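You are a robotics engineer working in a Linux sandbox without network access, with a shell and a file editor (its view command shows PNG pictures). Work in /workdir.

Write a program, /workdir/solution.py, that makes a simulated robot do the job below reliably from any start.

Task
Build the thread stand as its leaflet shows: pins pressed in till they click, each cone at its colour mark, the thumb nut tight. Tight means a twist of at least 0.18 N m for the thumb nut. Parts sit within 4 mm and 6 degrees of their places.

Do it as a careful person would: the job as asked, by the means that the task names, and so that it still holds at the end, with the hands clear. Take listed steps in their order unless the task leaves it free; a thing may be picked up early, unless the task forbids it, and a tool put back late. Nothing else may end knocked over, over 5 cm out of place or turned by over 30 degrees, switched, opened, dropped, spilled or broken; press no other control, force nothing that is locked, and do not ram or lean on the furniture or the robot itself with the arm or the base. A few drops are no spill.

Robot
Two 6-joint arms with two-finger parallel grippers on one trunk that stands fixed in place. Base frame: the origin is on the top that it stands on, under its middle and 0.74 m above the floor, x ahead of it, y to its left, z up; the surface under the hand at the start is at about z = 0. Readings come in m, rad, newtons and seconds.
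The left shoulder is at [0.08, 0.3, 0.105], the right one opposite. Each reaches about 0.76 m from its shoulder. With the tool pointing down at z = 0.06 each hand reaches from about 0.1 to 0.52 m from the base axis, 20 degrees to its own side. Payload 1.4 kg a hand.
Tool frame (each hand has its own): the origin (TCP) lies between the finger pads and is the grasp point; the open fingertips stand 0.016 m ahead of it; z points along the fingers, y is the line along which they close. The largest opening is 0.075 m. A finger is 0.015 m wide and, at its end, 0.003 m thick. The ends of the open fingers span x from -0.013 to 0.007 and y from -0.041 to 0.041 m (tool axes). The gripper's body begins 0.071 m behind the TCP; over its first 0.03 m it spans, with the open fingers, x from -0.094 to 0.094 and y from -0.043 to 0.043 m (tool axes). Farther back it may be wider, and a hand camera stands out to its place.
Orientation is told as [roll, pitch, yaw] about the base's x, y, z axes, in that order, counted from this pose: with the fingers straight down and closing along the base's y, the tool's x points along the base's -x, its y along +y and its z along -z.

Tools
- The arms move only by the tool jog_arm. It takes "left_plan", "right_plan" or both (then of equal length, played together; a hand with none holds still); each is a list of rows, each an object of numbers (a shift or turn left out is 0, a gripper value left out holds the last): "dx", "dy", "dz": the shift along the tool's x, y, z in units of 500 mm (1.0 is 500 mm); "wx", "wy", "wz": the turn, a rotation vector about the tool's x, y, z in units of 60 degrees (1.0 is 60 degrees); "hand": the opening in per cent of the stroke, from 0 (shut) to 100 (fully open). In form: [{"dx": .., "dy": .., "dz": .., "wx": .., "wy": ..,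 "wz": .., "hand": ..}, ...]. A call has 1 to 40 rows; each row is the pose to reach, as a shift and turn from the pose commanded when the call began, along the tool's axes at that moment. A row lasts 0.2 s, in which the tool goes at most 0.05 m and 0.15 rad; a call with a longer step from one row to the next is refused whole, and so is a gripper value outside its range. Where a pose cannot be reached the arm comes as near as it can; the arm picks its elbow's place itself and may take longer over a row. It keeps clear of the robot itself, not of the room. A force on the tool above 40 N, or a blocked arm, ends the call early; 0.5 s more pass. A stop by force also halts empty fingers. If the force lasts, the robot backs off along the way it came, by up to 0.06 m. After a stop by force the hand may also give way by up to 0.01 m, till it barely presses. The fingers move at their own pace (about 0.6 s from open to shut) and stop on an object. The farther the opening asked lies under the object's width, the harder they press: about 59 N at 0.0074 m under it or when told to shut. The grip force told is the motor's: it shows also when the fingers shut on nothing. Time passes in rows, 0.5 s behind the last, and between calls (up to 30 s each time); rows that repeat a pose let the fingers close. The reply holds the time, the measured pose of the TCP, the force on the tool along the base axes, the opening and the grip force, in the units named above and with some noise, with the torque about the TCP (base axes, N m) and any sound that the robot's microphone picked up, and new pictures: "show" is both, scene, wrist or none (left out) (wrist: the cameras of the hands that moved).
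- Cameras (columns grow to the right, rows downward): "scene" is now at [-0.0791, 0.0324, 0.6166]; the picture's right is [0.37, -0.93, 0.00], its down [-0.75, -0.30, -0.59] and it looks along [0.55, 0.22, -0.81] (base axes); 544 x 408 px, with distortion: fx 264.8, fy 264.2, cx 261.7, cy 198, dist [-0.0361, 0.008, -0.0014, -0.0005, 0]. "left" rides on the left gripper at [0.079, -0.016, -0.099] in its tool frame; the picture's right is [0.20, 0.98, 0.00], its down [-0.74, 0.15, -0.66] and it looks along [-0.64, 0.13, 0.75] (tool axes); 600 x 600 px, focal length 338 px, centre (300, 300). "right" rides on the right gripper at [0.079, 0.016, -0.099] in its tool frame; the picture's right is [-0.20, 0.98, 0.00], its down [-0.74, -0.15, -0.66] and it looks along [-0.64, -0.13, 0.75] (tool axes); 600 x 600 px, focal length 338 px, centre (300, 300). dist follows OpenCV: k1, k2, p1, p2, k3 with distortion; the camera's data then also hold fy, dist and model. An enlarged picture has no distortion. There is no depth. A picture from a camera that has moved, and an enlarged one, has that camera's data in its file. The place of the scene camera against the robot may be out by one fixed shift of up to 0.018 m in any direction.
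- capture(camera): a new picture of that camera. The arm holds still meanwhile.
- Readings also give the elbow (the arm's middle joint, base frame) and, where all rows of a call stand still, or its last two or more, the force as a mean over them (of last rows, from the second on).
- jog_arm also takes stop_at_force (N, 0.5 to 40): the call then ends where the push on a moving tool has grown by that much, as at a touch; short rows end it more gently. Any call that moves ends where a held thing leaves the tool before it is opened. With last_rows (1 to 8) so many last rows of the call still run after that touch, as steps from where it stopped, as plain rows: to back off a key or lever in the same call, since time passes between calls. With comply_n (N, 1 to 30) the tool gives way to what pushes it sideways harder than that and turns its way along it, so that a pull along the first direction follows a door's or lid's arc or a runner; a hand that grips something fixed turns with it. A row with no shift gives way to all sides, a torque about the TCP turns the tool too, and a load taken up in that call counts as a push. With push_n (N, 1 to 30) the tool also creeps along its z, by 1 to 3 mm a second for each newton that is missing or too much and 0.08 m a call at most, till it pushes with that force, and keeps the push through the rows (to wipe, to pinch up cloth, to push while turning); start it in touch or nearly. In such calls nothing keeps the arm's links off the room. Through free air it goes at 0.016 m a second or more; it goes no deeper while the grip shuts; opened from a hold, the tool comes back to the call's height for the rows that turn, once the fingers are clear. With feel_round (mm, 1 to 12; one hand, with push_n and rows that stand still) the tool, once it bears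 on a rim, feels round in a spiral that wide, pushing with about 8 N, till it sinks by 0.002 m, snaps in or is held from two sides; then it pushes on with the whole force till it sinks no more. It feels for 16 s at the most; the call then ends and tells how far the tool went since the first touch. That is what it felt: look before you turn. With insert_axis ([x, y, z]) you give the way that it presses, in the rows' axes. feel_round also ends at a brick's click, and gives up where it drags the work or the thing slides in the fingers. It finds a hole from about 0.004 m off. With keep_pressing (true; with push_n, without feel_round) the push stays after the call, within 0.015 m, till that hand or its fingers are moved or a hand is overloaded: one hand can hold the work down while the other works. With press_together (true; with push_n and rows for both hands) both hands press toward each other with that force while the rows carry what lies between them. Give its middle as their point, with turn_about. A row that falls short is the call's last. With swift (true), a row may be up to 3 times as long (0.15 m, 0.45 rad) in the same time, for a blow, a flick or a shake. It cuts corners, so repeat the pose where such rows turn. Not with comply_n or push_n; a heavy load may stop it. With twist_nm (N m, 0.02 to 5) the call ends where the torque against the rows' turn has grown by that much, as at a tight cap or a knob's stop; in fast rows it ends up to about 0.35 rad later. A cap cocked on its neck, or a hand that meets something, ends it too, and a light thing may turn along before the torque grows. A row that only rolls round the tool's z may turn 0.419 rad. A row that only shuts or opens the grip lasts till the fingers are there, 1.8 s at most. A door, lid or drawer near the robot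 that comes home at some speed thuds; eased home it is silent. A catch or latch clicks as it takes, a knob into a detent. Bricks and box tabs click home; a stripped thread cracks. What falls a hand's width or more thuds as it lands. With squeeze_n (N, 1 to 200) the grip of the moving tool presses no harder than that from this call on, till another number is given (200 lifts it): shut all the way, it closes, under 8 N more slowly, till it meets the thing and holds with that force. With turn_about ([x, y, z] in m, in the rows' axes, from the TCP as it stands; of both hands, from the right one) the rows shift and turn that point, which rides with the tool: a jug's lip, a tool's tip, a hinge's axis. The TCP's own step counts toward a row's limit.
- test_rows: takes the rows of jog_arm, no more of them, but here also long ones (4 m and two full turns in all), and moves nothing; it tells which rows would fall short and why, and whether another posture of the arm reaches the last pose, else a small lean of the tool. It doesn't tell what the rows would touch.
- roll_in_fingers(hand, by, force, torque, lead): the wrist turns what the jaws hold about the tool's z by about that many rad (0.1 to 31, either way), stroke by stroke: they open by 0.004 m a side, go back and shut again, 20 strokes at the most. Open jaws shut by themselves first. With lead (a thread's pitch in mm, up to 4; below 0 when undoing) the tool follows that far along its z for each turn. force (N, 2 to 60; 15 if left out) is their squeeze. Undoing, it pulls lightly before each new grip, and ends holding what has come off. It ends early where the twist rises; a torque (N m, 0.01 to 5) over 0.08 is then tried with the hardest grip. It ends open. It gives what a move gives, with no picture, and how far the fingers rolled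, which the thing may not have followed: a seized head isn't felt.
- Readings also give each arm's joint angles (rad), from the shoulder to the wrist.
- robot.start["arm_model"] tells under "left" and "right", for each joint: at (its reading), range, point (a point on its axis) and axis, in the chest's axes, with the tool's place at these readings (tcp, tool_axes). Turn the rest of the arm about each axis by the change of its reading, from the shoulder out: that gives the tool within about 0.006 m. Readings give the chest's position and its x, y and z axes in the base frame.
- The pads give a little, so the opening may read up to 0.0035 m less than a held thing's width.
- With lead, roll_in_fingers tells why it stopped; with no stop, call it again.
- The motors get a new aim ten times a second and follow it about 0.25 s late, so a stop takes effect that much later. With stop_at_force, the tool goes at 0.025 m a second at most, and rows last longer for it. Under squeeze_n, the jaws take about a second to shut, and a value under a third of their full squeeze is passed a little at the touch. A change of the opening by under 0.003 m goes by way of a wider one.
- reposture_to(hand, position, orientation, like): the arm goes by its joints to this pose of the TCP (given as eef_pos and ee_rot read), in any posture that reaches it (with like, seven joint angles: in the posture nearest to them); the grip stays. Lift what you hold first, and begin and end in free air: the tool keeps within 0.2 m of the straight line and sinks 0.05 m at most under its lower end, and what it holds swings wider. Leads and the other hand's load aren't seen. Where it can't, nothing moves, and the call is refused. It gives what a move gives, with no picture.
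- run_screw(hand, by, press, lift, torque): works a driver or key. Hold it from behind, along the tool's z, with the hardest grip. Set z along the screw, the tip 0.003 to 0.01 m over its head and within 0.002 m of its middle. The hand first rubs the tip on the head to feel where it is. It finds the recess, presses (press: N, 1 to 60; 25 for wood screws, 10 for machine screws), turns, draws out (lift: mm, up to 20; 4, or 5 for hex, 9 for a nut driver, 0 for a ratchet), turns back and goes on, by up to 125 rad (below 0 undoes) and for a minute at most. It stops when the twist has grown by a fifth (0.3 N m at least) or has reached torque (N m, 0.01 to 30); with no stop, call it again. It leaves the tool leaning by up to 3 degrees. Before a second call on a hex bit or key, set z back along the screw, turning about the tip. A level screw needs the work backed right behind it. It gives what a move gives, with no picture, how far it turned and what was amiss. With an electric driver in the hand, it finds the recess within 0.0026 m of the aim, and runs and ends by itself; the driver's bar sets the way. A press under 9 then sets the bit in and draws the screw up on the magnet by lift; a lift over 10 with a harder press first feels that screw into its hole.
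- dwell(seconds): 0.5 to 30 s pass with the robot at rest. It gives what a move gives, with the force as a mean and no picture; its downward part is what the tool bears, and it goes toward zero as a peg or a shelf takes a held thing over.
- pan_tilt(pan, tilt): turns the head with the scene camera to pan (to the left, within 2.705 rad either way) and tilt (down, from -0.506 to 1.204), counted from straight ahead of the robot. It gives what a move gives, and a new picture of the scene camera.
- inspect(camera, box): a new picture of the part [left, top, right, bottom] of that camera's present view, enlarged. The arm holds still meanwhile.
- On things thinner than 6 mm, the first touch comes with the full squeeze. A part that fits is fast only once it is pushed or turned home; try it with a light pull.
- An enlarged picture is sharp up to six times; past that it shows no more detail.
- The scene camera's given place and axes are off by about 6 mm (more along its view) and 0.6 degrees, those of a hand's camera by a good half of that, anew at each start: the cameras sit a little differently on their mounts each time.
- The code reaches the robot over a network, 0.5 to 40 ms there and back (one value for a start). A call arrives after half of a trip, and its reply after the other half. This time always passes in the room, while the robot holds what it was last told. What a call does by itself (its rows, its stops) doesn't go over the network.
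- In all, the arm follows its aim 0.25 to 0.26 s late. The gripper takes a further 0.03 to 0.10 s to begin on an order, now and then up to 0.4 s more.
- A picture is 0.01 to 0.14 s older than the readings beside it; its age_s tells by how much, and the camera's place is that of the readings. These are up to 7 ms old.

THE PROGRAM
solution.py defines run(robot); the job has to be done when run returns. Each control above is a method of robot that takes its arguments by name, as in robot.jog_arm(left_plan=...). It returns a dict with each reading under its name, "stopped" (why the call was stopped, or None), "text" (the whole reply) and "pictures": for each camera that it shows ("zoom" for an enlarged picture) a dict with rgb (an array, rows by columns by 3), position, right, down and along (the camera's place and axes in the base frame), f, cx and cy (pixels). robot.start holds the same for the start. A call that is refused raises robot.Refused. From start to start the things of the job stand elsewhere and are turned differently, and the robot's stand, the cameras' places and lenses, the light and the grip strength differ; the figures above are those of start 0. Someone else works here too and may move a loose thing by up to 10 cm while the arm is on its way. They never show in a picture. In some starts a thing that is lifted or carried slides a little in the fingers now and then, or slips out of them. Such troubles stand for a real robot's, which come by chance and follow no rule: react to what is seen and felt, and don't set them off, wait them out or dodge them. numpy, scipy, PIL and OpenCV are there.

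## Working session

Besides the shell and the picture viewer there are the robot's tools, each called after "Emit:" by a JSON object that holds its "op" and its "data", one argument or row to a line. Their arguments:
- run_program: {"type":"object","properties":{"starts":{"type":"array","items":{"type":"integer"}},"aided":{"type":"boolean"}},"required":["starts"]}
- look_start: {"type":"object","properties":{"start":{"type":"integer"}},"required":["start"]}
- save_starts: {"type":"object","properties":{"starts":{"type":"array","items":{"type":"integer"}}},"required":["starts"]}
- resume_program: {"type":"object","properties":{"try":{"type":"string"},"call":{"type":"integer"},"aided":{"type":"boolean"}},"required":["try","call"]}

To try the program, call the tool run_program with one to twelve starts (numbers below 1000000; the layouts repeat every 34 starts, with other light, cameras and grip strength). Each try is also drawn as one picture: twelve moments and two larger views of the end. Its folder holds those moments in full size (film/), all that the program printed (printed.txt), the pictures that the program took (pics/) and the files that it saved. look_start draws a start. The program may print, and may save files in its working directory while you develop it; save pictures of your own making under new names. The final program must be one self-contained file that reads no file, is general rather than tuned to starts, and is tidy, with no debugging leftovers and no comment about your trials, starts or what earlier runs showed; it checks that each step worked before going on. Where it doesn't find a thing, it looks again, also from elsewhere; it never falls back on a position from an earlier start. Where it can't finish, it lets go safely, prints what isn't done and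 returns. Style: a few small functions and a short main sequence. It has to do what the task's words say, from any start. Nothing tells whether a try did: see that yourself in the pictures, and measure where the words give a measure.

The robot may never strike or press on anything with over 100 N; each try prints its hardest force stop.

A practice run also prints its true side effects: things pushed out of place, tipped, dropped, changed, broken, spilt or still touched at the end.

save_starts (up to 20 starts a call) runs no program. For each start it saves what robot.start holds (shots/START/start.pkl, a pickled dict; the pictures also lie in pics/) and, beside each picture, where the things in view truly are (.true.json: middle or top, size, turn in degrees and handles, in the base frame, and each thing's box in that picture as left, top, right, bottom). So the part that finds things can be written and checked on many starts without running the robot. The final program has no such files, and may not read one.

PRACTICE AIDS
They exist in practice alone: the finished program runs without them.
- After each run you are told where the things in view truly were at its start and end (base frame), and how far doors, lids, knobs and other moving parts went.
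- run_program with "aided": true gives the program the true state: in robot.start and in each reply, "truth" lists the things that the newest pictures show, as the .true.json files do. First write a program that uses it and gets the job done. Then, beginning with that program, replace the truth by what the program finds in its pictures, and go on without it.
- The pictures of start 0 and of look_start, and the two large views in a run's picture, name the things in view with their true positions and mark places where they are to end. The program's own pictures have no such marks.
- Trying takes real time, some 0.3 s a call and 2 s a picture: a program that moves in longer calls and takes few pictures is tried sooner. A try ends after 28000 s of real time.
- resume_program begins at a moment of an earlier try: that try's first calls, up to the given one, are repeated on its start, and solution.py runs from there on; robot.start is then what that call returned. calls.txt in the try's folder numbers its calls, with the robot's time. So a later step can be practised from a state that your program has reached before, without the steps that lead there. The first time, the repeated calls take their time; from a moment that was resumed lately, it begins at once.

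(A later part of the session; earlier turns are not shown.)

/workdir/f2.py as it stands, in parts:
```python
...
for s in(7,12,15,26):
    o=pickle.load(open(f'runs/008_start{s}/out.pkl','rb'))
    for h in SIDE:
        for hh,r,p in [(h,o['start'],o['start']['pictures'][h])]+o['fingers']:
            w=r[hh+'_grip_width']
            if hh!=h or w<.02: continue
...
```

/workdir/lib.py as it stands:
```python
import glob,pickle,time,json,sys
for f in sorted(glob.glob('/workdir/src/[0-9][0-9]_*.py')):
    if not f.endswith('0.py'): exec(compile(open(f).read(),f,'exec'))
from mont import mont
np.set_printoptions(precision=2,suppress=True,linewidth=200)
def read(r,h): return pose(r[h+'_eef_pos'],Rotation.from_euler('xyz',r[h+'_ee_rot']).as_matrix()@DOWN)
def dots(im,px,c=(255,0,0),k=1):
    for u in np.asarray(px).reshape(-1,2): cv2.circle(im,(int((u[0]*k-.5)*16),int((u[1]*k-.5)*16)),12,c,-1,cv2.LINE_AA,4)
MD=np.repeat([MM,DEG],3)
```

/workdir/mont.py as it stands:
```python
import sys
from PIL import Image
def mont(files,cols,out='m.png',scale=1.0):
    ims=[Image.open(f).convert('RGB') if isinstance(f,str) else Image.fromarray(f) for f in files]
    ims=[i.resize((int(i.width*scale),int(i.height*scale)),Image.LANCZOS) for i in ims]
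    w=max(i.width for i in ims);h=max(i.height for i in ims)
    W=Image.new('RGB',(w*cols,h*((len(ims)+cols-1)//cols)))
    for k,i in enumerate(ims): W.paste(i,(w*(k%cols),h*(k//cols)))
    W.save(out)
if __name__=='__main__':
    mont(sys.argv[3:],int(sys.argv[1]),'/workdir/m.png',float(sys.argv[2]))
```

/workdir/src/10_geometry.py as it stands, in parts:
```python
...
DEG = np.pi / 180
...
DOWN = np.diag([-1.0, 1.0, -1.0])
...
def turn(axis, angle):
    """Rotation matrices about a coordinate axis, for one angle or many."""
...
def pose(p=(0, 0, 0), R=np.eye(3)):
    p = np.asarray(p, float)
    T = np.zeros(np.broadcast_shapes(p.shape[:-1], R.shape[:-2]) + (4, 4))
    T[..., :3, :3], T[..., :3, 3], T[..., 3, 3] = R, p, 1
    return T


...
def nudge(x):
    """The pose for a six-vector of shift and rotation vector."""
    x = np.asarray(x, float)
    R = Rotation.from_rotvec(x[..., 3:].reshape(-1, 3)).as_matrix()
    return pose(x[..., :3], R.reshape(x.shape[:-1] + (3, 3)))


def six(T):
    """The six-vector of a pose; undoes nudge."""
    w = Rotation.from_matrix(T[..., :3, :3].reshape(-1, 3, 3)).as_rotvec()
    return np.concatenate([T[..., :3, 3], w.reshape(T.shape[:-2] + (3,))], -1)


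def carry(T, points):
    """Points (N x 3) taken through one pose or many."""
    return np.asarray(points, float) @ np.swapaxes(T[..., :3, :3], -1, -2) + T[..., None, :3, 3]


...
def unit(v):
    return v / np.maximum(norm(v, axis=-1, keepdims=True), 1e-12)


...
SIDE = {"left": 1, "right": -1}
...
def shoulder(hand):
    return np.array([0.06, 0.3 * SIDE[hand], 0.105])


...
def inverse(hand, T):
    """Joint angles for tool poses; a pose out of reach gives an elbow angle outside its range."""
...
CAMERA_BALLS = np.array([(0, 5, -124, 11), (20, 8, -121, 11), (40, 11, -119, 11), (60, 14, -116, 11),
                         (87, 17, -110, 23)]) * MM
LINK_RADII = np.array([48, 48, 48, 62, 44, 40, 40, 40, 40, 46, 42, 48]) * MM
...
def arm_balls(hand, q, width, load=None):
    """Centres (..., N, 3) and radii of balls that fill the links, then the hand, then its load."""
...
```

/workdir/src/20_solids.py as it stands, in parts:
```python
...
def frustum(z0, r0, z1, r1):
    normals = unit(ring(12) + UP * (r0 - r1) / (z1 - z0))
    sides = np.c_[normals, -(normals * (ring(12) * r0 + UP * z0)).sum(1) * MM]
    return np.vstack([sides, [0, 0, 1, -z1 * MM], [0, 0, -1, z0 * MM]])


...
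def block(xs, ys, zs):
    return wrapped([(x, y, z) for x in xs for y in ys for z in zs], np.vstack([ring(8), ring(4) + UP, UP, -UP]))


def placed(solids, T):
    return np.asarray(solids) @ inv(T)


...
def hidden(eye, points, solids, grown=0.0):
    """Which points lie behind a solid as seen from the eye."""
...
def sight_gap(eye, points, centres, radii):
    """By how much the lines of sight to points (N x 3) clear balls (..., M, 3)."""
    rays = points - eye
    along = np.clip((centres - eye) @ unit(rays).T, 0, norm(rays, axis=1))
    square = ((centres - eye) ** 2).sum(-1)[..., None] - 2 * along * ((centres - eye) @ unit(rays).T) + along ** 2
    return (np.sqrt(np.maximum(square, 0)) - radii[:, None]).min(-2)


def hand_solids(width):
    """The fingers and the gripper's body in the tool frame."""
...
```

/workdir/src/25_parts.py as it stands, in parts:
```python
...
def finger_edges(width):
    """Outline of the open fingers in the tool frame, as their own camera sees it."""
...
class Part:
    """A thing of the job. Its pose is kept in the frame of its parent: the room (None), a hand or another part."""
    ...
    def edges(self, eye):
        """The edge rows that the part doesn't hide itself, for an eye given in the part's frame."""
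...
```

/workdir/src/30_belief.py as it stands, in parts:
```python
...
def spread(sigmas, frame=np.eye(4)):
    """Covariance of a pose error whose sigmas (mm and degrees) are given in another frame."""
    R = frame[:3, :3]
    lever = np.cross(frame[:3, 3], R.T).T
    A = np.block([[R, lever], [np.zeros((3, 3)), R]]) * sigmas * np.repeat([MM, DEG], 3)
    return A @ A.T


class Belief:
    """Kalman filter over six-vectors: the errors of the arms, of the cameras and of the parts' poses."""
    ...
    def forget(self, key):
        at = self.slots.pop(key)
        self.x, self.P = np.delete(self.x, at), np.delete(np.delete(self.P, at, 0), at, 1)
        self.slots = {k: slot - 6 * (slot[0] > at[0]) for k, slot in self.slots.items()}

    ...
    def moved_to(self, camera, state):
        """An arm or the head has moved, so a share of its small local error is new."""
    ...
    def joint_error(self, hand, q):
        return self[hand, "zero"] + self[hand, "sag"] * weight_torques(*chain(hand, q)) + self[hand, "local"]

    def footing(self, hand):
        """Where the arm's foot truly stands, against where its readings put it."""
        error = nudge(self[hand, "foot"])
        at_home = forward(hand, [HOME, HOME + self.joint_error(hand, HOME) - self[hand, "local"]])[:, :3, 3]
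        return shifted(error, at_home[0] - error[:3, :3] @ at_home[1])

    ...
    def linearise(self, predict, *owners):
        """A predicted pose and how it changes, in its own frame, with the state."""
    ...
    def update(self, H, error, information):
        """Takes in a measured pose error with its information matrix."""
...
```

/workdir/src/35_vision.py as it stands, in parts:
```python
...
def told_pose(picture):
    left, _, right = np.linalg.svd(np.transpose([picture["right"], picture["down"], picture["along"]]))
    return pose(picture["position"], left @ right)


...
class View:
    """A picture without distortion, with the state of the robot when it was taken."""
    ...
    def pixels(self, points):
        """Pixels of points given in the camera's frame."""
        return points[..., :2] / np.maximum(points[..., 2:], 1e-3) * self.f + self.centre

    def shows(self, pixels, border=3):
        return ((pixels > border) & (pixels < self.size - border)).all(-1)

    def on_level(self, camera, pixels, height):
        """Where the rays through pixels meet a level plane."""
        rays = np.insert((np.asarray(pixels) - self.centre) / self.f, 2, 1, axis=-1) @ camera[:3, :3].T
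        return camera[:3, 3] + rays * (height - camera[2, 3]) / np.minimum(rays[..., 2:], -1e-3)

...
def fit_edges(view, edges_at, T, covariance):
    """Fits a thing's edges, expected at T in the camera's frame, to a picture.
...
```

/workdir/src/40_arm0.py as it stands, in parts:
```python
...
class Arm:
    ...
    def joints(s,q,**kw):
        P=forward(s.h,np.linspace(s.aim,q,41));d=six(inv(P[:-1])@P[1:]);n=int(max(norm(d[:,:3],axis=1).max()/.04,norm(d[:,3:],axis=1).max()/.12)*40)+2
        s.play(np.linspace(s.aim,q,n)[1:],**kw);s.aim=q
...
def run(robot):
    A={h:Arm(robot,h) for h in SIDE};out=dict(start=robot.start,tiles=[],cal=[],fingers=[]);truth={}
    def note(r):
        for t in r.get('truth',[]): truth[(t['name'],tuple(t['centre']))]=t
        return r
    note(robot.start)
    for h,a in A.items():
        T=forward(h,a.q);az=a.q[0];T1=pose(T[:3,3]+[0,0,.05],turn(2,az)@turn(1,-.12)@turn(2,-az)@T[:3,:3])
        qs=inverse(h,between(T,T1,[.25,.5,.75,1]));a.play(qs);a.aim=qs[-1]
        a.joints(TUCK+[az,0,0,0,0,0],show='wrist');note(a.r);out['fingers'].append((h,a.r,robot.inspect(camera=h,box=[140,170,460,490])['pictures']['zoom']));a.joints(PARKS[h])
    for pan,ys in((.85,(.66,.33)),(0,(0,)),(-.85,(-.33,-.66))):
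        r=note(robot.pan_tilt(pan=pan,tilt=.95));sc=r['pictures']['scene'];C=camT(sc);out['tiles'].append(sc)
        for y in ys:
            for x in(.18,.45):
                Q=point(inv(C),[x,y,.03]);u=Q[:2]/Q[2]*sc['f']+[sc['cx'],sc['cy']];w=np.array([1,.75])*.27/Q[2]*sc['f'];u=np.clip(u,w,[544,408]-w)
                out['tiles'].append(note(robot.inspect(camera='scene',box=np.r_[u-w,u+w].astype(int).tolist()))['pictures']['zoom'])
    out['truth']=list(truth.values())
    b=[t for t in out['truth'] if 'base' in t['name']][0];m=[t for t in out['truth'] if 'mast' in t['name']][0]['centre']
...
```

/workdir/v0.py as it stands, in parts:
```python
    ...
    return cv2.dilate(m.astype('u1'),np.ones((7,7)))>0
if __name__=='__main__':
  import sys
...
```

View /workdir/m.png

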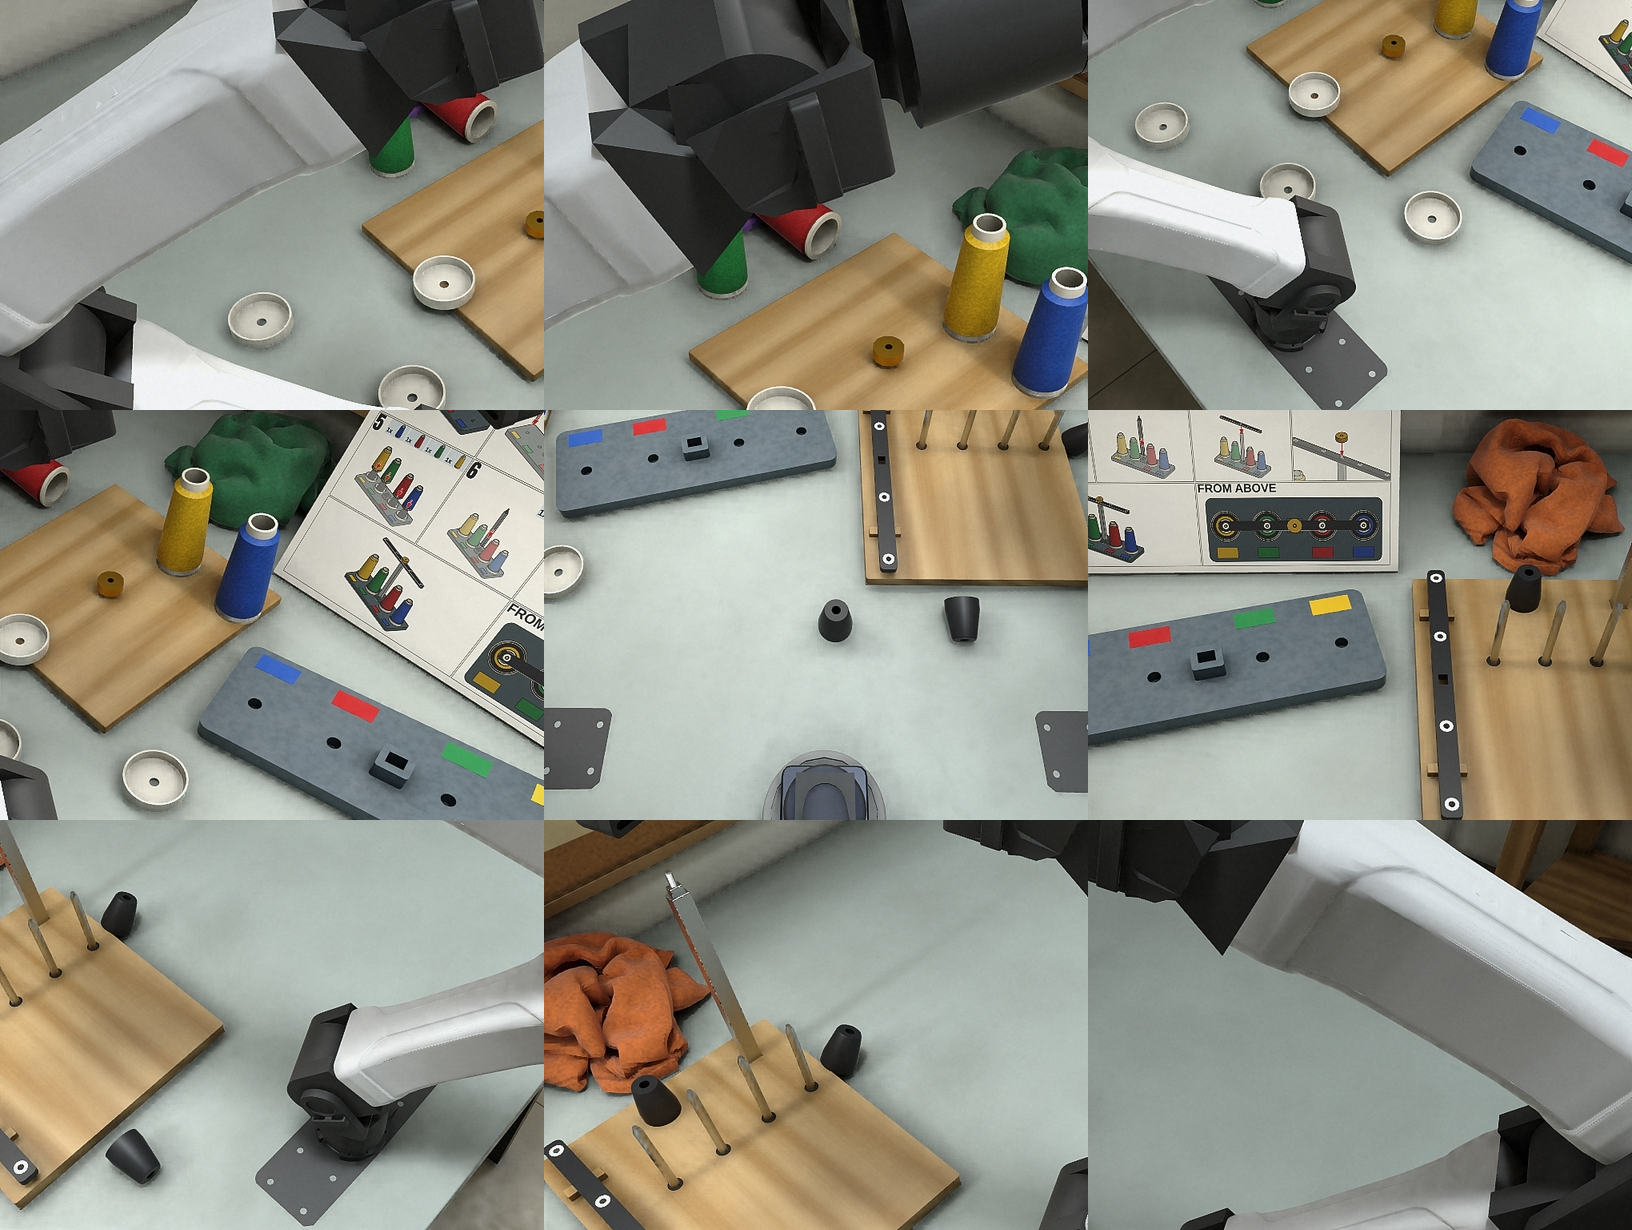

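```bash
cd /workdir; mv src/40_arm0.py old/; cat > src/40_world.py <<'EOF'
# ---------------------------------------------------------------- the work place as the robot knows it

TABLE = block((-900, 1500), (-1500, 1500), (-200, 0))
SHELF = block((430, 1500), (-1500, 1500), (590, 900))
POLE = [frustum(0, 62, 25, 55), block((-110, 35), (-45, 45), (0, 480)), placed(frustum(480, 90, 720, 90), pose((-0.09, 0, 0)))]
FEET = {hand: [placed(frustum(0, 42, 75, 42), pose(shoulder(hand) * [1, 1, 0])),
               placed(frustum(75, 56, 138, 52), pose(shoulder(hand) * [1, 1, 0])),
               placed(block((-37, 37), (-101, 101), (0, 8)), pose(shoulder(hand) * [1, 1, 0]))] for hand in SIDE}


def read_pose(reply, hand):
    return pose(reply[hand + "_eef_pos"], Rotation.from_euler("xyz", reply[hand + "_ee_rot"]).as_matrix() @ DOWN)


class World:
    """The robot's readings, the parts that have been found, and the pictures that tell where they are."""

    def __init__(self, robot):
        self.robot, self.belief, self.parts, self.furniture = robot, Belief(), [], [SHELF] + POLE
        self.joints, self.widths, self.sounds = {}, {}, []
        self.note(robot.start)
        self.pictures = dict(robot.start["pictures"])
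        self.mounts = {hand: inv(read_pose(robot.start, hand)) @ told_pose(self.pictures[hand]) for hand in SIDE}

    def note(self, reply):
        for hand in SIDE:
            self.joints[hand] = inverse(hand, read_pose(reply, hand))
            self.widths[hand] = reply[hand + "_grip_width"]
        return reply

    def where(self, part):
        return self.belief.where(part, self.joints)

    def tool(self, hand):
        return self.belief.tool(hand, self.joints[hand])

    def all(self, kind):
        return [part for part in self.parts if part.kind == kind]

    def add(self, part, anchor, sigmas, parent=None):
        """Enters a part anew, with the doubt (mm and degrees, along the parent's axes) about its middle."""
        self.belief.put(part, anchor, sigmas, parent, pose(part.middle, anchor[:3, :3].T))
        if part not in self.parts:
            self.parts.append(part)
        return part

    def lose(self, part):
        self.parts.remove(part)
        self.belief.forget(part)

    def solids(self, *but):
        """The furniture, the arms' feet and the parts, but for some parts and hands."""
        feet = [solid for hand in SIDE if hand not in but for solid in FEET[hand]]
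        parts = [placed(part.solids, self.where(part)) for part in self.parts if part not in but]
        return np.concatenate([self.furniture + feet] + parts)

    def view(self, name, picture):
        return View(name, picture, self.joints, self.widths, self.mounts.get(name))

    def in_sight(self, view, *but):
        """A test that tells which points of the room a view shows."""
        camera = self.belief.camera(view)
        hands = [placed(hand_solids(view.widths[hand]), self.belief.tool(hand, view.joints[hand])) for hand in SIDE]
        solids = np.concatenate([self.solids(*but)[1 + len(POLE):]] + hands)
        arms = [self.balls(hand, view.joints[hand]) for hand in SIDE if hand != view.name]
        bulky = np.r_[:len(LINK_RADII), -len(CAMERA_BALLS):0]

        def test(points):
            eye = camera[:3, 3]
            seen = view.shows(view.pixels(carry(inv(camera), points)))
            seen[seen] = ~hidden(eye, points[seen] + 0.003 * unit(eye - points[seen]), solids, 0.0006)
            for centres, radii in arms:
                seen[seen] = sight_gap(eye, points[seen], centres[bulky], 0.85 * radii[bulky]) > 0
            return seen
        return test

    def balls(self, hand, q, width=None, load=None):
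        """Balls that fill an arm where it truly is at these motor angles."""
        width = self.widths[hand] if width is None else width
        centres, radii = arm_balls(hand, q + self.belief.joint_error(hand, q), width, load)
        return carry(self.belief.footing(hand), centres), radii

    def take_in(self, view, predict, owner, edges_at, least_share, floor):
        """Fits edges to a view and, if enough of them are found, lets the filter take in the result."""
        self.belief.moved_to(view.name, view.joints.get(view.name, six(view.told)))
        T, H = self.belief.linearise(predict, view.name, owner)
        error, information, share = fit_edges(view, edges_at, T, H @ self.belief.P @ H.T + floor) or (None, None, None)
        if share is not None and share >= least_share:
            self.belief.update(H, error, np.linalg.solve(np.eye(6) + information @ floor, information))
        return share

    def measure(self, view, part, least_share=0.5):
        """Measures a part in a view. Gives the share of its edges that were found, or None if it is out of sight."""
        in_sight, camera = self.in_sight(view, part), self.belief.camera(view)
        expected = self.belief.where(part, view.joints)

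        def edges_at(T):
            rows = part.edges(inv(T)[:3, 3])
            return rows[in_sight(carry(expected, rows[:, :3])) & view.shows(view.pixels(carry(T, rows[:, :3])))]

        return self.take_in(view, lambda: inv(self.belief.camera(view)) @ self.belief.where(part, view.joints), part,
                            edges_at, least_share, spread([0.15, 0.15, 0.15, 0.1, 0.1, 0.1], pose(part.middle)))

    def measure_fingers(self, view):
        """The open fingers show how the camera sits on its hand."""
        return self.take_in(view, lambda: inv(view.mount @ nudge(self.belief[view.name, "mount"])), None,
                            lambda T: finger_edges(view.widths[view.name]), 0.65, spread([0.9, 0.5, 0.9, 0.4, 0.4, 0.4]))


EOF
cat > w1.py <<'EOF'
from lib import *
class R: pass
def base_truth(t): return pose([*t['centre'][:2],0],turn(2,t['yaw']*DEG))@pose((0,.008,0))
def overlay(W,v,parts,k=1):
    im=cv2.resize(v.rgb,None,fx=k,fy=k)
    for p in parts:
        T=inv(W.belief.camera(v))@W.belief.where(p,v.joints);rows=p.edges(inv(T)[:3,3]);rows=rows[W.in_sight(v,p)(carry(W.belief.where(p,v.joints),rows[:,:3]))]
        dots(im,v.pixels(carry(T,rows[:,:3])),k=k)
    return im
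if __name__=='__main__':
  ims=[]
  for s in(7,12,15,26):
    o=pickle.load(open(f'runs/008_start{s}/out.pkl','rb'));r=R();r.start=o['start'];W=World(r)
    for h in SIDE: W.measure_fingers(W.view(h,r.start['pictures'][h]))
    B=base_truth([t for t in o['truth'] if 'base' in t['name']][0]);b=W.add(Part('base'),B,[20,20,.05,.02,.02,3])
    W.joints={h:np.array([-.5*k,-.8,1.9,.2,0,1.5*k]) for h,k in SIDE.items()}
    t0=time.time()
    print(s,[W.measure(W.view('scene',p),b) for p in o['tiles'] if 'dist' not in p],six(inv(B)@W.where(b))/MD,time.time()-t0)
    for h,q,e,rep in o['cal']:
        W.note(rep);v=W.view(h,rep['pictures'][h]);T0=inv(W.belief.camera(v))@W.where(b);t0=time.time();sh=W.measure(v,b);T1=inv(W.belief.camera(v))@W.where(b)
        print(h,round(sh,2),six(inv(T0)@T1)/MD,six(inv(B)@W.where(b))[[0,1,5]]/MD[[0,1,5]],round(time.time()-t0,2))
        if s==12 and len(ims)<3: ims.append(overlay(W,v,[b]))
  mont(ims,3,scale=.9)
EOF
sed -i "s/    if not f.endswith('0.py'): exec/    exec/" lib.py; python3 w1.py | cut -c1-150
```

```text
7 [None, None, None, None, np.float64(1.0), np.float64(1.0), np.float64(1.0), np.float64(1.0), None, None] [-2.38  2.09 -0.   -0.    0.    0.38] 0.386
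left 0.97 [ -7.22 -30.4   32.42  -5.98  -2.45  -1.72] [3.99 1.16 0.34] 0.25
left 1.0 [-0.84 -0.79 -3.48  0.58 -0.11 -0.19] [ 3.01 -0.41  0.03] 0.11
left 1.0 [ 1.42 -2.46  0.76 -0.16  0.08  0.04] [ 3.99 -0.98  0.03] 0.1
left 0.99 [ 0.72  0.05 -1.97  0.14 -0.05 -0.01] [ 4.29 -1.5   0.11] 0.1
left 0.85 [-2.59 -0.08  0.04  0.04  0.07 -0.29] [ 3.63 -1.84  0.11] 0.1
left 0.94 [ 1.75 -0.02 -0.23  0.01 -0.09  0.28] [ 3.12 -1.76  0.16] 0.1
left 1.0 [-0.17 -0.36  0.28 -0.08  0.03 -0.05] [ 3.23 -1.68  0.16] 0.1
left 1.0 [ 0.66  0.22 -0.69  0.05  0.09  0.16] [ 3.42 -1.76  0.19] 0.1
left 1.0 [-0.46 -0.06 -0.06  0.   -0.02 -0.07] [ 3.35 -1.77  0.19] 0.1
left 1.0 [ 0.38  0.31 -0.34  0.04 -0.03  0.02] [ 3.49 -1.68  0.19] 0.1
left 0.98 [ 0.45 -0.38  0.1  -0.08 -0.05  0.05] [ 3.59 -1.7   0.19] 0.1
left 0.98 [-2.21 -0.25  0.12 -0.03  0.11 -0.26] [ 3.47 -1.78  0.19] 0.1
left 1.0 [ 1.31 -0.19  0.16 -0.04 -0.07  0.18] [ 3.57 -1.74  0.19] 0.1
left 1.0 [ 0.52  0.19 -0.04  0.02 -0.02  0.03] [ 3.59 -1.76  0.19] 0.1
left 0.99 [-2.36  0.52 -0.27  0.12  0.12 -0.16] [ 3.35 -1.75  0.19] 0.11
left 1.0 [ 2.08 -0.06  0.68 -0.1  -0.11  0.18] [ 3.41 -1.71  0.19] 0.1
left 1.0 [-1.67 -0.5   0.04 -0.05  0.09 -0.18] [ 3.39 -1.76  0.18] 0.1
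left 0.99 [ 1.25  0.24 -0.26  0.03 -0.02  0.16] [ 3.41 -1.74  0.18] 0.1
left 1.0 [-0.48  0.05 -0.23  0.03  0.01 -0.05] [ 3.43 -1.75  0.18] 0.1
left 0.98 [-0.16 -0.38 -0.03 -0.04  0.   -0.03] [ 3.42 -1.72  0.19] 0.1
left 0.98 [-0.82 -0.41  0.09 -0.06  0.04 -0.1 ] [ 3.44 -1.82  0.17] 0.1
left 0.98 [ 1.18  0.03  0.33 -0.04 -0.02  0.15] [ 3.47 -1.84  0.17] 0.1
left 1.0 [-1.13  0.37 -0.44  0.09  0.06 -0.09] [ 3.37 -1.85  0.17] 0.11
left 1.0 [ 1.07  0.09  0.31 -0.03 -0.    0.15] [ 3.36 -1.81  0.18] 0.1
left 1.0 [-0.36 -0.05 -0.32  0.01 -0.05 -0.09] [ 3.34 -1.8   0.18] 0.1
left 1.0 [ 0.52  0.69  0.09  0.06 -0.07  0.03] [ 3.27 -1.82  0.17] 0.1
right 0.98 [14.43 14.9  17.18  2.05 -4.55 -2.52] [ 2.04 -1.93  0.08] 0.24
right 0.97 [-1.2   1.65 -0.65  0.1   0.2  -0.06] [ 1.37 -0.98  0.  ] 0.11
right 0.98 [ 0.28 -1.37 -0.27 -0.18 -0.08 -0.  ] [ 1.4  -1.17  0.01] 0.1
right 0.99 [-1.16  1.48 -0.1   0.14  0.06  0.09] [ 1.29 -1.01  0.  ] 0.1
right 0.98 [-0.51  0.08 -0.09  0.    0.09 -0.06] [ 1.26 -1.    0.01] 0.1
right 0.99 [ 0.17  0.58  0.24  0.08 -0.06  0.04] [ 1.26 -0.94  0.01] 0.1
right 1.0 [ 0.24 -0.66 -0.33 -0.07 -0.02 -0.13] [ 1.31 -0.99  0.02] 0.1
right 1.0 [-0.3   0.88  0.23  0.06 -0.02  0.17] [ 1.32 -0.95  0.02] 0.11
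right 0.99 [ 0.49 -0.13  0.09 -0.01 -0.01 -0.04] [ 1.31 -0.97  0.02] 0.11
right 0.96 [-0.13 -0.35 -0.09 -0.05 -0.03 -0.05] [ 1.23 -1.02  0.01] 0.1
right 0.99 [ 0.02  0.47 -0.02 -0.03 -0.02  0.08] [ 1.23 -0.96  0.01] 0.1
right 1.0 [-1.44  0.03  0.14  0.02  0.25 -0.05] [ 1.12 -0.9  -0.01] 0.11
right 0.97 [ 1.71 -0.29  0.94  0.01 -0.26 -0.13] [ 1.11 -0.92 -0.01] 0.1
right 0.94 [-0.77  0.47 -0.36  0.01  0.1   0.14] [ 1.12 -0.91 -0.01] 0.1
right 1.0 [-0.83  0.7  -0.02  0.08  0.15  0.02] [ 1.06 -0.87 -0.01] 0.1
right 0.98 [-0.46 -0.86 -0.48 -0.14  0.09 -0.03] [ 1.04 -0.85 -0.01] 0.1
right 0.98 [ 1.65 -0.4   0.42  0.02 -0.26 -0.06] [ 1.07 -0.89 -0.01] 0.1
right 0.97 [-1.28  0.37  0.08  0.02  0.15  0.07] [ 1.07 -0.85 -0.01] 0.11
right 1.0 [ 1.08  0.46  0.    0.03 -0.16  0.03] [ 1.09 -0.86 -0.  ] 0.11
right 1.0 [-0.31 -0.38 -0.12 -0.04  0.04 -0.03] [ 1.08 -0.87 -0.01] 0.1
right 1.0 [-0.09 -0.95 -0.15 -0.1   0.04 -0.14] [ 1.09 -0.89 -0.  ] 0.1
right 0.97 [-1.24 -1.35 -2.03 -0.3   0.31  0.02] [ 1.12 -0.88 -0.  ] 0.1
right 1.0 [ 1.72  0.81  1.09  0.11 -0.37  0.03] [ 1.13 -0.89 -0.  ] 0.1
right 1.0 [-1.59  0.27  0.17  0.01  0.19  0.07] [ 1.12 -0.87  0.  ] 0.1
right 0.98 [ 0.76 -0.13  0.35 -0.06 -0.14  0.06] [ 1.12 -0.85  0.  ] 0.1
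right 1.0 [-0.64 -0.85 -0.1  -0.09  0.15 -0.13] [ 1.13 -0.84  0.  ] 0.1
12 [None, None, np.float64(0.8775510204081632), None, np.float64(1.0), np.float64(1.0), None, None, None, None] [-3.67 -3.86 -0.    0.    0.   -0.25] 
left 0.98 [ 4.32 -1.49  5.98 -2.07  0.75  2.02] [ 1.36 -2.03 -0.2 ] 0.23
left 0.88 [-0.57 -1.08  0.7  -0.49  0.19  0.02] [ 1.68 -1.37 -0.09] 0.1
left 1.0 [-2.26  1.56 -0.34 -0.02  0.25 -0.09] [ 0.29 -0.34  0.02] 0.1
left 1.0 [ 1.56 -1.23  0.41 -0.18 -0.24  0.06] [ 0.51 -0.58 -0.03] 0.09
left 0.99 [-0.13  0.28  0.27 -0.04  0.05  0.09] [ 0.47 -0.53 -0.05] 0.09
left 0.99 [ 0.39  0.71 -0.65  0.14 -0.06  0.07] [ 0.42 -0.4  -0.03] 0.1
left 1.0 [-0.84 -0.33 -1.16 -0.04  0.39 -0.05] [ 0.71 -0.54 -0.07] 0.1
left 1.0 [ 0.49 -0.58  0.72 -0.07 -0.21 -0.16] [ 0.71 -0.58 -0.08] 0.09
left 0.99 [ 0.42  0.28  0.08  0.04 -0.1  -0.02] [ 0.68 -0.6  -0.09] 0.09
left 1.0 [ 0.04 -0.27  0.22 -0.08  0.02  0.09] [ 0.62 -0.58 -0.09] 0.1
left 1.0 [ 0.14  0.54 -0.48  0.12 -0.05 -0.06] [ 0.66 -0.57 -0.09] 0.1
left 0.99 [ 0.55  0.57 -0.04  0.03 -0.    0.19] [ 0.73 -0.44 -0.09] 0.1
left 1.0 [-0.41 -0.4   0.05 -0.08  0.08 -0.03] [ 0.73 -0.42 -0.09] 0.1
left 0.97 [ 0.24 -0.18  0.02  0.04 -0.11 -0.08] [ 0.69 -0.41 -0.07] 0.1
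left 0.99 [-0.63  0.69  0.03  0.07  0.1   0.02] [ 0.62 -0.36 -0.07] 0.1
left 1.0 [ 0.04 -0.58  0.17 -0.08 -0.02 -0.02] [ 0.61 -0.38 -0.07] 0.1
left 1.0 [-1.32  0.2  -0.18  0.09  0.23  0.01] [ 0.51 -0.37 -0.08] 0.09
left 0.99 [ 1.37 -0.49  0.85 -0.17 -0.17  0.13] [ 0.5  -0.34 -0.07] 0.1
left 1.0 [-0.06 -0.75 -0.05 -0.06 -0.02 -0.09] [ 0.56 -0.33 -0.07] 0.1
left 1.0 [ 0.83  0.46  0.27  0.05 -0.11  0.07] [ 0.59 -0.31 -0.07] 0.1
left 1.0 [-0.72 -0.31 -0.08 -0.    0.05 -0.12] [ 0.58 -0.31 -0.07] 0.1
left 1.0 [ 0.1   0.1  -0.11 -0.01  0.03  0.07] [ 0.59 -0.34 -0.07] 0.09
left 0.94 [-1.69  0.25  0.07  0.05  0.26 -0.08] [ 0.46 -0.28 -0.07] 0.09
left 1.0 [ 1.32 -0.31  0.94 -0.28 -0.06  0.32] [ 0.48 -0.27 -0.07] 0.09
left 1.0 [-0.27 -1.64  0.35 -0.18 -0.08 -0.29] [ 0.52 -0.26 -0.07] 0.09
left 1.0 [ 0.46  1.3  -0.33  0.15 -0.01  0.16] [ 0.54 -0.23 -0.06] 0.1
right 0.96 [ 3.09  5.61  5.78  0.82 -2.11 -0.66] [ 0.21 -0.69 -0.11] 0.23
right 0.99 [ 1.99  1.46  1.07  0.31 -0.28 -0.4 ] [ 0.67 -1.09 -0.02] 0.1
right 0.95 [ 0.51  0.08 -0.22  0.06 -0.2   0.03] [ 1.11 -1.17  0.06] 0.1
right 0.95 [ 0.82  0.11  0.4   0.07 -0.07 -0.07] [ 1.08 -1.2   0.05] 0.09
right 0.99 [-0.9   0.3  -0.15  0.01  0.09  0.04] [ 1.05 -1.11  0.04] 0.09
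right 1.0 [-0.75  0.16 -0.12  0.    0.04  0.05] [ 1.04 -1.15  0.05] 0.1
right 0.99 [ 2.13  0.22  0.66  0.07 -0.16 -0.14] [ 1.2  -1.29  0.07] 0.1
right 0.97 [-1.45  0.31 -0.11  0.02  0.19  0.07] [ 1.2  -1.29  0.07] 0.1
right 0.99 [-0.66  0.4  -0.04  0.   -0.05  0.11] [ 1.11 -1.19  0.05] 0.1
right 1.0 [-0.42 -0.44 -0.37 -0.09  0.07  0.01] [ 1.1  -1.15  0.06] 0.1
right 1.0 [ 1.28  0.5   0.3   0.13 -0.11 -0.13] [ 1.12 -1.14  0.06] 0.1
right 0.99 [-0.29 -0.91 -0.26 -0.15  0.04  0.03] [ 1.08 -1.16  0.05] 0.1
right 0.99 [ 0.14  0.3   0.24  0.05 -0.   -0.01] [ 1.09 -1.17  0.05] 0.1
right 0.98 [ 0.23 -0.31 -0.53 -0.06  0.    0.01] [ 1.11 -1.23  0.05] 0.09
right 0.96 [-0.58  0.15  0.16  0.01  0.05  0.05] [ 1.12 -1.23  0.05] 0.09
right 0.92 [-0.03  0.34  0.19  0.04 -0.02  0.01] [ 1.11 -1.24  0.05] 0.09
right 0.98 [-0.8  -0.42 -0.3  -0.1   0.08  0.05] [ 1.09 -1.24  0.05] 0.1
right 0.98 [-0.03  0.18  0.1   0.01 -0.02  0.03] [ 1.09 -1.21  0.05] 0.09
right 0.97 [ 0.1  -0.24 -0.36 -0.05 -0.   -0.  ] [ 1.09 -1.2   0.06] 0.1
right 0.99 [ 0.78  0.01  0.39  0.04 -0.05 -0.09] [ 1.08 -1.2   0.05] 0.09
right 0.99 [-0.61  0.16 -0.12 -0.01  0.02  0.09] [ 1.08 -1.19  0.05] 0.09
right 1.0 [ 1.44  0.14  0.41  0.08 -0.11 -0.14] [ 1.1  -1.19  0.06] 0.09
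right 0.98 [-0.84  0.21 -0.41 -0.08 -0.01  0.17] [ 1.08 -1.18  0.05] 0.09
right 0.97 [ 0.45 -0.58 -0.01 -0.02  0.06 -0.16] [ 1.09 -1.21  0.05] 0.1
right 1.0 [-0.37  0.17 -0.13 -0.01 -0.02  0.1 ] [ 1.09 -1.19  0.05] 0.1
right 1.0 [ 1.08  0.23 -0.05  0.04 -0.07 -0.12] [ 1.1  -1.22  0.05] 0.1
15 [None, None, np.float64(1.0), np.float64(1.0), np.float64(1.0), np.float64(1.0), None, np.float64(1.0), None, None] [ 6.35  2.65 -0.   -0.    0.   
left 0.94 [-15.34 -23.5  -25.78  -5.1    3.03  -4.74] [ 3.15  0.94 -0.31] 0.26
left 0.97 [-1.52  2.34 -4.12 -0.84  0.22  0.33] [0.17 1.95 0.22] 0.1
left 0.95 [-2.57 -1.68 -3.58 -0.69  0.26  0.2 ] [-0.24  2.07  0.31] 0.1
left 0.98 [-0.73  0.66  0.01  0.09  0.13  0.05] [-0.37  2.15  0.33] 0.1
left 0.99 [ 3.49 -1.77  0.69 -0.1  -0.42 -0.29] [-0.18  1.9   0.34] 0.1
left 0.98 [-1.92  1.1   0.21  0.09  0.2   0.19] [-0.38  1.86  0.37] 0.1
left 0.93 [ 2.36 -0.67  0.68  0.03 -0.19 -0.23] [-0.07  1.68  0.36] 0.1
left 0.89 [ 1.62 -0.97  0.19 -0.11 -0.09 -0.08] [0.66 1.14 0.34] 0.1
left 0.91 [ 0.51  0.52  0.6   0.08 -0.09  0.06] [0.79 0.95 0.34] 0.1
left 0.98 [-2.41  0.87 -1.41  0.02  0.34  0.12] [0.85 0.91 0.34] 0.09
left 0.98 [ 0.8  -0.17  0.49  0.   -0.13 -0.01] [0.92 0.9  0.34] 0.09
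left 0.99 [ 0.69 -0.11  0.08 -0.03 -0.11 -0.01] [0.91 0.94 0.34] 0.1
left 0.91 [-1.68  0.24 -0.93 -0.06  0.22  0.15] [0.83 0.89 0.36] 0.1
left 0.98 [ 0.69  1.2   0.83  0.23 -0.14 -0.04] [0.77 1.07 0.36] 0.1
left 0.98 [-0.68 -0.23 -0.12 -0.03  0.06  0.04] [0.73 1.09 0.37] 0.1
left 0.98 [-0.94  0.69  0.02  0.06  0.1   0.07] [0.66 1.07 0.37] 0.1
left 0.94 [ 2.05 -0.92  0.86 -0.07 -0.26 -0.14] [0.72 1.03 0.37] 0.1
left 0.97 [-0.82  0.04 -0.32  0.03  0.15 -0.04] [0.71 1.02 0.37] 0.1
left 0.96 [ 0.23  0.71  0.28  0.07 -0.07  0.04] [0.7  1.03 0.37] 0.09
left 0.94 [ 1.23 -1.26 -0.17 -0.06 -0.02 -0.25] [0.76 0.97 0.37] 0.1
left 0.94 [-0.8   0.24  0.17 -0.02  0.01  0.16] [0.74 0.95 0.38] 0.1
left 0.96 [-0.35  0.62 -0.11  0.05  0.06  0.01] [0.76 0.97 0.38] 0.1
left 0.97 [ 0.92 -0.23 -0.07 -0.02 -0.04 -0.04] [0.78 0.9  0.39] 0.1
left 0.96 [-0.17 -0.87 -0.07 -0.09  0.01 -0.04] [0.78 0.83 0.39] 0.1
left 1.0 [-0.46  1.41  0.37  0.15 -0.02  0.13] [0.78 0.9  0.39] 0.1
left 0.97 [ 0.48 -1.   -0.33 -0.1  -0.01 -0.09] [0.78 0.9  0.39] 0.1
right 0.97 [ 0.58 -0.2   0.25 -0.79  0.21 -0.52] [0.34 1.2  0.39] 0.27
right 0.97 [ 0.72 -1.33 -1.9  -0.09 -0.13 -0.04] [0.2  0.37 0.27] 0.1
right 0.92 [-2.48 -0.36  0.27  0.04  0.29  0.16] [0.17 0.4  0.28] 0.1
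right 1.0 [ 1.91 -0.73 -0.9  -0.16 -0.21 -0.14] [0.11 0.18 0.25] 0.1
right 0.92 [ 0.3   1.69 -0.06  0.1  -0.06 -0.05] [0.05 0.43 0.3 ] 0.1
right 0.99 [-0.3  -1.15 -0.2  -0.11  0.02  0.07] [0.1  0.37 0.29] 0.1
right 0.95 [ 0.02  0.04  0.17  0.03 -0.02  0.02] [0.1  0.34 0.28] 0.1
right 0.94 [ 0.25 -0.31 -0.07 -0.05 -0.02 -0.03] [0.08 0.33 0.28] 0.1
right 0.97 [-0.39  0.14 -0.41 -0.01  0.02  0.02] [0.1  0.34 0.28] 0.1
right 0.98 [ 0.6   0.84  0.57  0.02  0.08 -0.13] [0.13 0.31 0.28] 0.1
right 0.97 [-0.6  -0.74 -0.11 -0.02  0.    0.11] [0.14 0.28 0.27] 0.1
right 0.99 [ 0.29  0.64  0.09  0.04  0.03 -0.07] [0.14 0.28 0.27] 0.1
right 0.98 [-0.17 -0.68 -0.24 -0.04 -0.04  0.09] [0.13 0.27 0.27] 0.1
right 0.95 [-0.14 -0.02  0.48 -0.01  0.08 -0.02] [0.12 0.27 0.27] 0.1
right 0.99 [-0.4  -0.26 -0.06  0.    0.    0.05] [0.12 0.25 0.27] 0.1
right 1.0 [-0.78  0.06  0.13  0.01  0.07  0.04] [0.09 0.27 0.27] 0.1
right 0.93 [ 1.23  0.73  0.12  0.02 -0.03 -0.16] [0.1  0.28 0.27] 0.1
right 1.0 [-0.78 -0.65 -0.03 -0.01  0.02  0.14] [0.09 0.28 0.27] 0.1
right 0.98 [ 0.75  0.67  0.4   0.06 -0.01 -0.11] [0.11 0.27 0.27] 0.1
right 1.0 [-1.35 -1.3  -0.01 -0.07  0.07  0.2 ] [0.09 0.25 0.27] 0.1
right 0.97 [ 0.45  0.19 -0.3  -0.01 -0.03 -0.1 ] [0.06 0.27 0.27] 0.09
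right 0.95 [-0.06 -0.14  0.16  0.02 -0.02  0.05] [0.04 0.26 0.27] 0.09
right 0.93 [ 0.42  1.04  0.21  0.06  0.02 -0.12] [0.05 0.26 0.27] 0.1
right 0.9 [-0.44 -0.24  0.27  0.01  0.04  0.09] [0.04 0.26 0.27] 0.1
right 0.95 [-0.63 -0.58 -0.14 -0.07  0.03  0.04] [-0.01  0.28  0.28] 0.1
right 0.95 [ 1.2   0.88 -0.42  0.04 -0.11 -0.12] [-0.01  0.29  0.28] 0.1
26 [None, None, np.float64(1.0), np.float64(1.0), np.float64(1.0), np.float64(1.0), None, None, None, None] [-6.52  3.87 -0.   -0.    0.   -0.23] 0.33
left 0.98 [ 17.9   -2.87 -14.27   1.6   -2.67   1.23] [ 0.83  0.69 -0.14] 0.23
left 0.99 [-1.87 -2.37  2.92 -0.69  0.44  0.05] [ 0.15  0.5  -0.28] 0.1
left 0.92 [-1.15 -0.88  1.16 -0.29  0.32 -0.09] [-0.05  0.33 -0.36] 0.1
left 1.0 [ 1.1  -0.72  0.1  -0.08 -0.11  0.08] [ 0.03  0.26 -0.37] 0.1
left 1.0 [ 0.15  1.18 -0.94  0.15 -0.06 -0.03] [ 0.15  0.63 -0.37] 0.1
left 0.98 [-1.03 -0.23  0.83 -0.07  0.18 -0.07] [-0.07  0.64 -0.4 ] 0.1
left 1.0 [ 0.07  0.84 -0.76  0.14 -0.03 -0.03] [-0.14  0.74 -0.41] 0.09
left 0.95 [-0.55  0.73 -0.   -0.01 -0.02 -0.19] [-0.25  0.74 -0.43] 0.1
left 1.0 [ 1.06 -1.19  0.38 -0.07  0.02  0.26] [-0.19  0.74 -0.43] 0.1
left 1.0 [-0.08  0.31 -0.25  0.04 -0.01 -0.04] [-0.18  0.77 -0.43] 0.1
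left 0.99 [ 0.11 -0.33  0.12 -0.05  0.01  0.01] [-0.1   0.8  -0.42] 0.1
left 1.0 [ 0.64  0.1  -0.35  0.   -0.06  0.01] [ 0.13  0.96 -0.41] 0.1
left 0.99 [-1.14  0.98 -0.    0.06  0.12 -0.11] [ 0.14  1.08 -0.42] 0.1
left 0.99 [ 1.13 -1.49  0.34 -0.15 -0.05  0.19] [ 0.22  1.06 -0.41] 0.1
left 0.98 [-1.12  1.35  0.07  0.06  0.05 -0.24] [ 0.21  1.09 -0.42] 0.1
left 0.99 [-0.35 -0.48  0.32 -0.06  0.07  0.03] [ 0.18  1.09 -0.42] 0.1
left 0.99 [ 0.47 -0.16 -0.08  0.01 -0.03  0.06] [ 0.2   1.08 -0.42] 0.1
left 0.95 [-0.57  1.06 -0.12  0.1   0.04 -0.07] [ 0.19  1.19 -0.42] 0.1
left 0.99 [-0.41 -0.24  0.03 -0.08 -0.   -0.11] [ 0.14  1.19 -0.42] 0.1
left 1.0 [ 0.58 -0.08 -0.13  0.02 -0.03  0.08] [ 0.15  1.22 -0.43] 0.1
left 1.0 [ 0.39 -0.   -0.06  0.01 -0.05  0.04] [ 0.14  1.26 -0.43] 0.1
left 1.0 [-0.15 -0.4   0.4  -0.09  0.03  0.  ] [ 0.13  1.24 -0.43] 0.1
left 1.0 [-0.01  0.21 -0.08  0.04  0.02  0.01] [ 0.14  1.24 -0.43] 0.1
left 0.99 [-0.38  0.52 -0.1   0.07  0.03 -0.02] [ 0.12  1.26 -0.43] 0.1
left 0.96 [-0.09  0.12 -0.02 -0.02 -0.02 -0.07] [ 0.1   1.27 -0.43] 0.1
left 1.0 [ 0.91 -1.11  0.37 -0.11 -0.02  0.18] [ 0.11  1.25 -0.43] 0.1
right 0.97 [15.25 -5.49 11.76 -3.14 -1.22  1.92] [-0.48  0.28 -0.28] 0.28
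right 0.99 [-0.54 -1.06  0.85 -0.16 -0.11 -0.06] [-0.46 -0.03 -0.21] 0.11
right 0.96 [ 2.21  1.8   0.35  0.05 -0.14  0.38] [-0.26 -0.23 -0.17] 0.1
right 0.99 [-1.02 -2.05  0.38 -0.15 -0.11 -0.2 ] [-0.25 -0.26 -0.18] 0.1
right 0.98 [ 1.09  1.   -0.3   0.06 -0.02  0.12] [-0.27 -0.27 -0.17] 0.1
right 1.0 [ 0.3   0.61  0.17  0.04 -0.01  0.08] [-0.25 -0.29 -0.17] 0.1
right 1.0 [-1.04 -1.35  0.13 -0.06  0.   -0.2 ] [-0.3  -0.32 -0.16] 0.1
right 0.99 [ 0.76  1.03 -0.07  0.05  0.06  0.09] [-0.32 -0.26 -0.18] 0.1
right 0.97 [-0.05 -0.    0.1  -0.01  0.01  0.02] [-0.3  -0.25 -0.18] 0.09
right 0.94 [-0.22 -0.4  -0.33  0.01  0.01 -0.04] [-0.28 -0.26 -0.18] 0.1
right 0.94 [-0.43 -0.47 -0.07 -0.01  0.   -0.07] [-0.32 -0.26 -0.18] 0.1
right 0.96 [ 0.41 -0.42  0.15 -0.11  0.    0.05] [-0.35 -0.32 -0.17] 0.1
right 0.97 [-0.3   0.48 -0.23  0.05  0.06  0.03] [-0.35 -0.31 -0.17] 0.1
right 0.99 [-0.75 -1.32  0.15 -0.05 -0.02 -0.18] [-0.42 -0.32 -0.17] 0.1
right 0.98 [ 1.01  0.14  0.43 -0.02 -0.12  0.11] [-0.41 -0.34 -0.16] 0.1
right 0.98 [-0.27  0.06 -0.07 -0.01  0.05  0.01] [-0.42 -0.36 -0.16] 0.1
right 1.0 [ 0.8   1.19 -0.01  0.07 -0.02  0.15] [-0.41 -0.38 -0.16] 0.1
right 0.97 [-0.28 -0.98 -0.17 -0.04 -0.02 -0.08] [-0.47 -0.4  -0.15] 0.1
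right 0.93 [-0.79 -0.02 -0.2   0.07  0.03 -0.08] [-0.5  -0.4  -0.15] 0.1
right 1.0 [ 0.57  0.18 -0.2  -0.06  0.02  0.11] [-0.51 -0.4  -0.15] 0.1
right 0.96 [-0.37 -0.29  0.29  0.01 -0.04 -0.06] [-0.52 -0.4  -0.15] 0.1
right 1.0 [-0.13  0.01 -0.25  0.01  0.04 -0.01] [-0.53 -0.4  -0.15] 0.11
right 0.94 [-0.54 -0.56  0.44 -0.05 -0.01 -0.07] [-0.55 -0.41 -0.15] 0.1
right 0.96 [-0.05  0.03  0.33 -0.04  0.03  0.02] [-0.58 -0.39 -0.15] 0.1
right 0.99 [ 1.16  0.02  0.09  0.01 -0.14  0.02] [-0.58 -0.39 -0.15] 0.1
right 0.96 [-0.06  0.66 -0.62  0.06  0.08  0.07] [-0.58 -0.4  -0.15] 0.1
```

```bash
cd /workdir; cat > w2.py <<'EOF'
from w1 import *
def calibrated(s):
    o=pickle.load(open(f'runs/008_start{s}/out.pkl','rb'));r=R();r.start=o['start'];W=World(r)
    for h in SIDE: W.measure_fingers(W.view(h,r.start['pictures'][h]))
    B=base_truth([t for t in o['truth'] if 'base' in t['name']][0]);b=W.add(Part('base'),B,[1,1,.05,.02,.02,.5])
    for h,q,e,rep in o['cal'][::5]: W.note(rep);W.measure(W.view(h,rep['pictures'][h]),b)
    W.joints={h:np.array([-.5*k,-.8,1.9,.2,0,1.5*k]) for h,k in SIDE.items()}
    V=[W.view('scene',p) for p in o['tiles'] if 'dist' not in p]
    for v in V: W.measure(v,b)
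    return o,W,V
if __name__=='__main__':
  o,W,V=calibrated(26)
  for t in o['truth']:
    if any(k in t['name'] for k in('board','mast','bar','leaf','nut','shirt')): print({k:v for k,v in t.items() if k!='box'})
  for z,L in((.012,[(1247,48),(1387,171),(116,485),(281,598),(103,727)]),(.016,[(865,579),(1413,579),(765,1019),(960,1181),(225,1028),(21,1204)]),(.024,[(1421,612),(1454,618),(1429,764),(1467,773)]),(0,[(275,573),(1399,574)])):
    for u in L:
        v=V[u[0]//544+3*(u[1]//410)];print(v.on_level(W.belief.camera(v),[u[0]%544,u[1]%410],z)*1e3,end=' ')
    print()
  v=V[5];C=W.belief.camera(v)
  for z in(.05,.1,.15): print(v.on_level(C,[1404-1088,0],z))
  im=[]
  for s,k,box in((26,7,(100,30,180,130)),): im.append(cv2.resize(V[k].rgb[box[1]:box[3],box[0]:box[2]],None,fx=6,fy=6,interpolation=cv2.INTER_CUBIC))
  mont(im+[f'runs/006_start12/{n}.png' for n in('holder','cone','dish','bar','pin1')],3,scale=.8)
EOF
python3 w2.py
```

```text
{'name': 'steel mast', 'centre': [0.48, -0.255, 0.117], 'size': [0.016, 0.012, 0.225], 'yaw': -90.0, 'tilt': 0, 'foot_top_z': [0.004, 0.229]}
{'name': 'thread guide bar', 'centre': [0.37, -0.068, 0.028], 'size': [0.284, 0.018, 0.008], 'yaw': 0.0, 'tilt': 0, 'foot_top_z': [0.024, 0.032]}
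{'name': 'cone board', 'centre': [0.37, 0.48, 0.006], 'size': [0.25, 0.26, 0.012], 'yaw': -90.0, 'tilt': 0, 'foot_top_z': [0.0, 0.012]}
{'name': 'thread stand leaflet', 'centre': [0.629, 0.181, 0.133], 'size': [0.42, 0.193, 0.265], 'yaw': -89.0, 'tilt': 0, 'foot_top_z': [0.0, 0.265]}
{'name': 'fittings board', 'centre': [0.37, -0.17, 0.012], 'size': [0.25, 0.29, 0.024], 'yaw': -90.0, 'tilt': 0, 'foot_top_z': [0.0, 0.024]}
{'name': 'orange t-shirt', 'centre': [0.643, -0.194, 0.029], 'corners': [[0.537, -0.167, 0.002], [0.608, -0.29, 0.002], [0.741, -0.201, 0.036], [0.638, -0.096, 0.006]], 'top_z': 0.091, 'own_corners': [[0.623, -0.242, 0.002], [0.629, -0.176, 0.001], [0.623, -0.108, 0.001], [0.681, -0.259, 0.001]], 'lies_open': 0.2, 'neck': [0.658, -0.139, 0.022]}
{'name': 'thumb nut', 'centre': [0.368, 0.48, 0.02], 'size': [0.028, 0.028, 0.015], 'yaw': 90.0, 'tilt': 0, 'foot_top_z': [0.012, 0.027]}
{'name': 'green t-shirt', 'centre': [0.633, 0.504, 0.029], 'corners': [[0.535, 0.511, 0.036], [0.638, 0.406, 0.006], [0.739, 0.477, 0.002], [0.668, 0.6, 0.002]], 'top_z': 0.091, 'own_corners': [[0.653, 0.552, 0.002], [0.647, 0.486, 0.001], [0.653, 0.418, 0.001], [0.595, 0.569, 0.001]], 'lies_open': 0.2, 'neck': [0.618, 0.449, 0.022]}
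[240.17 599.54  12.  ] [239.49 356.76  12.  ] [497.8  600.23  12.  ] [496.38 354.14  12.  ] [239.51 356.69  12.  ] 
[224.36 -42.77  16.  ] [513.28 -45.45  16.  ] [ 511.93 -294.08   16.  ] [ 219.73 -288.54   16.  ] [ 219.73 -290.39   16.  ] [221.56 -47.75  16.  ] 
[459.76 -51.1   24.  ] [451.93 -83.61  24.  ] [282.94 -50.69  24.  ] [274.05 -83.05  24.  ] 
[533.87 388.28   0.  ] [536.39 -32.01   0.  ] 
[ 0.76 -0.04  0.05]
[ 0.69 -0.04  0.1 ]
[ 0.61 -0.03  0.15]
```

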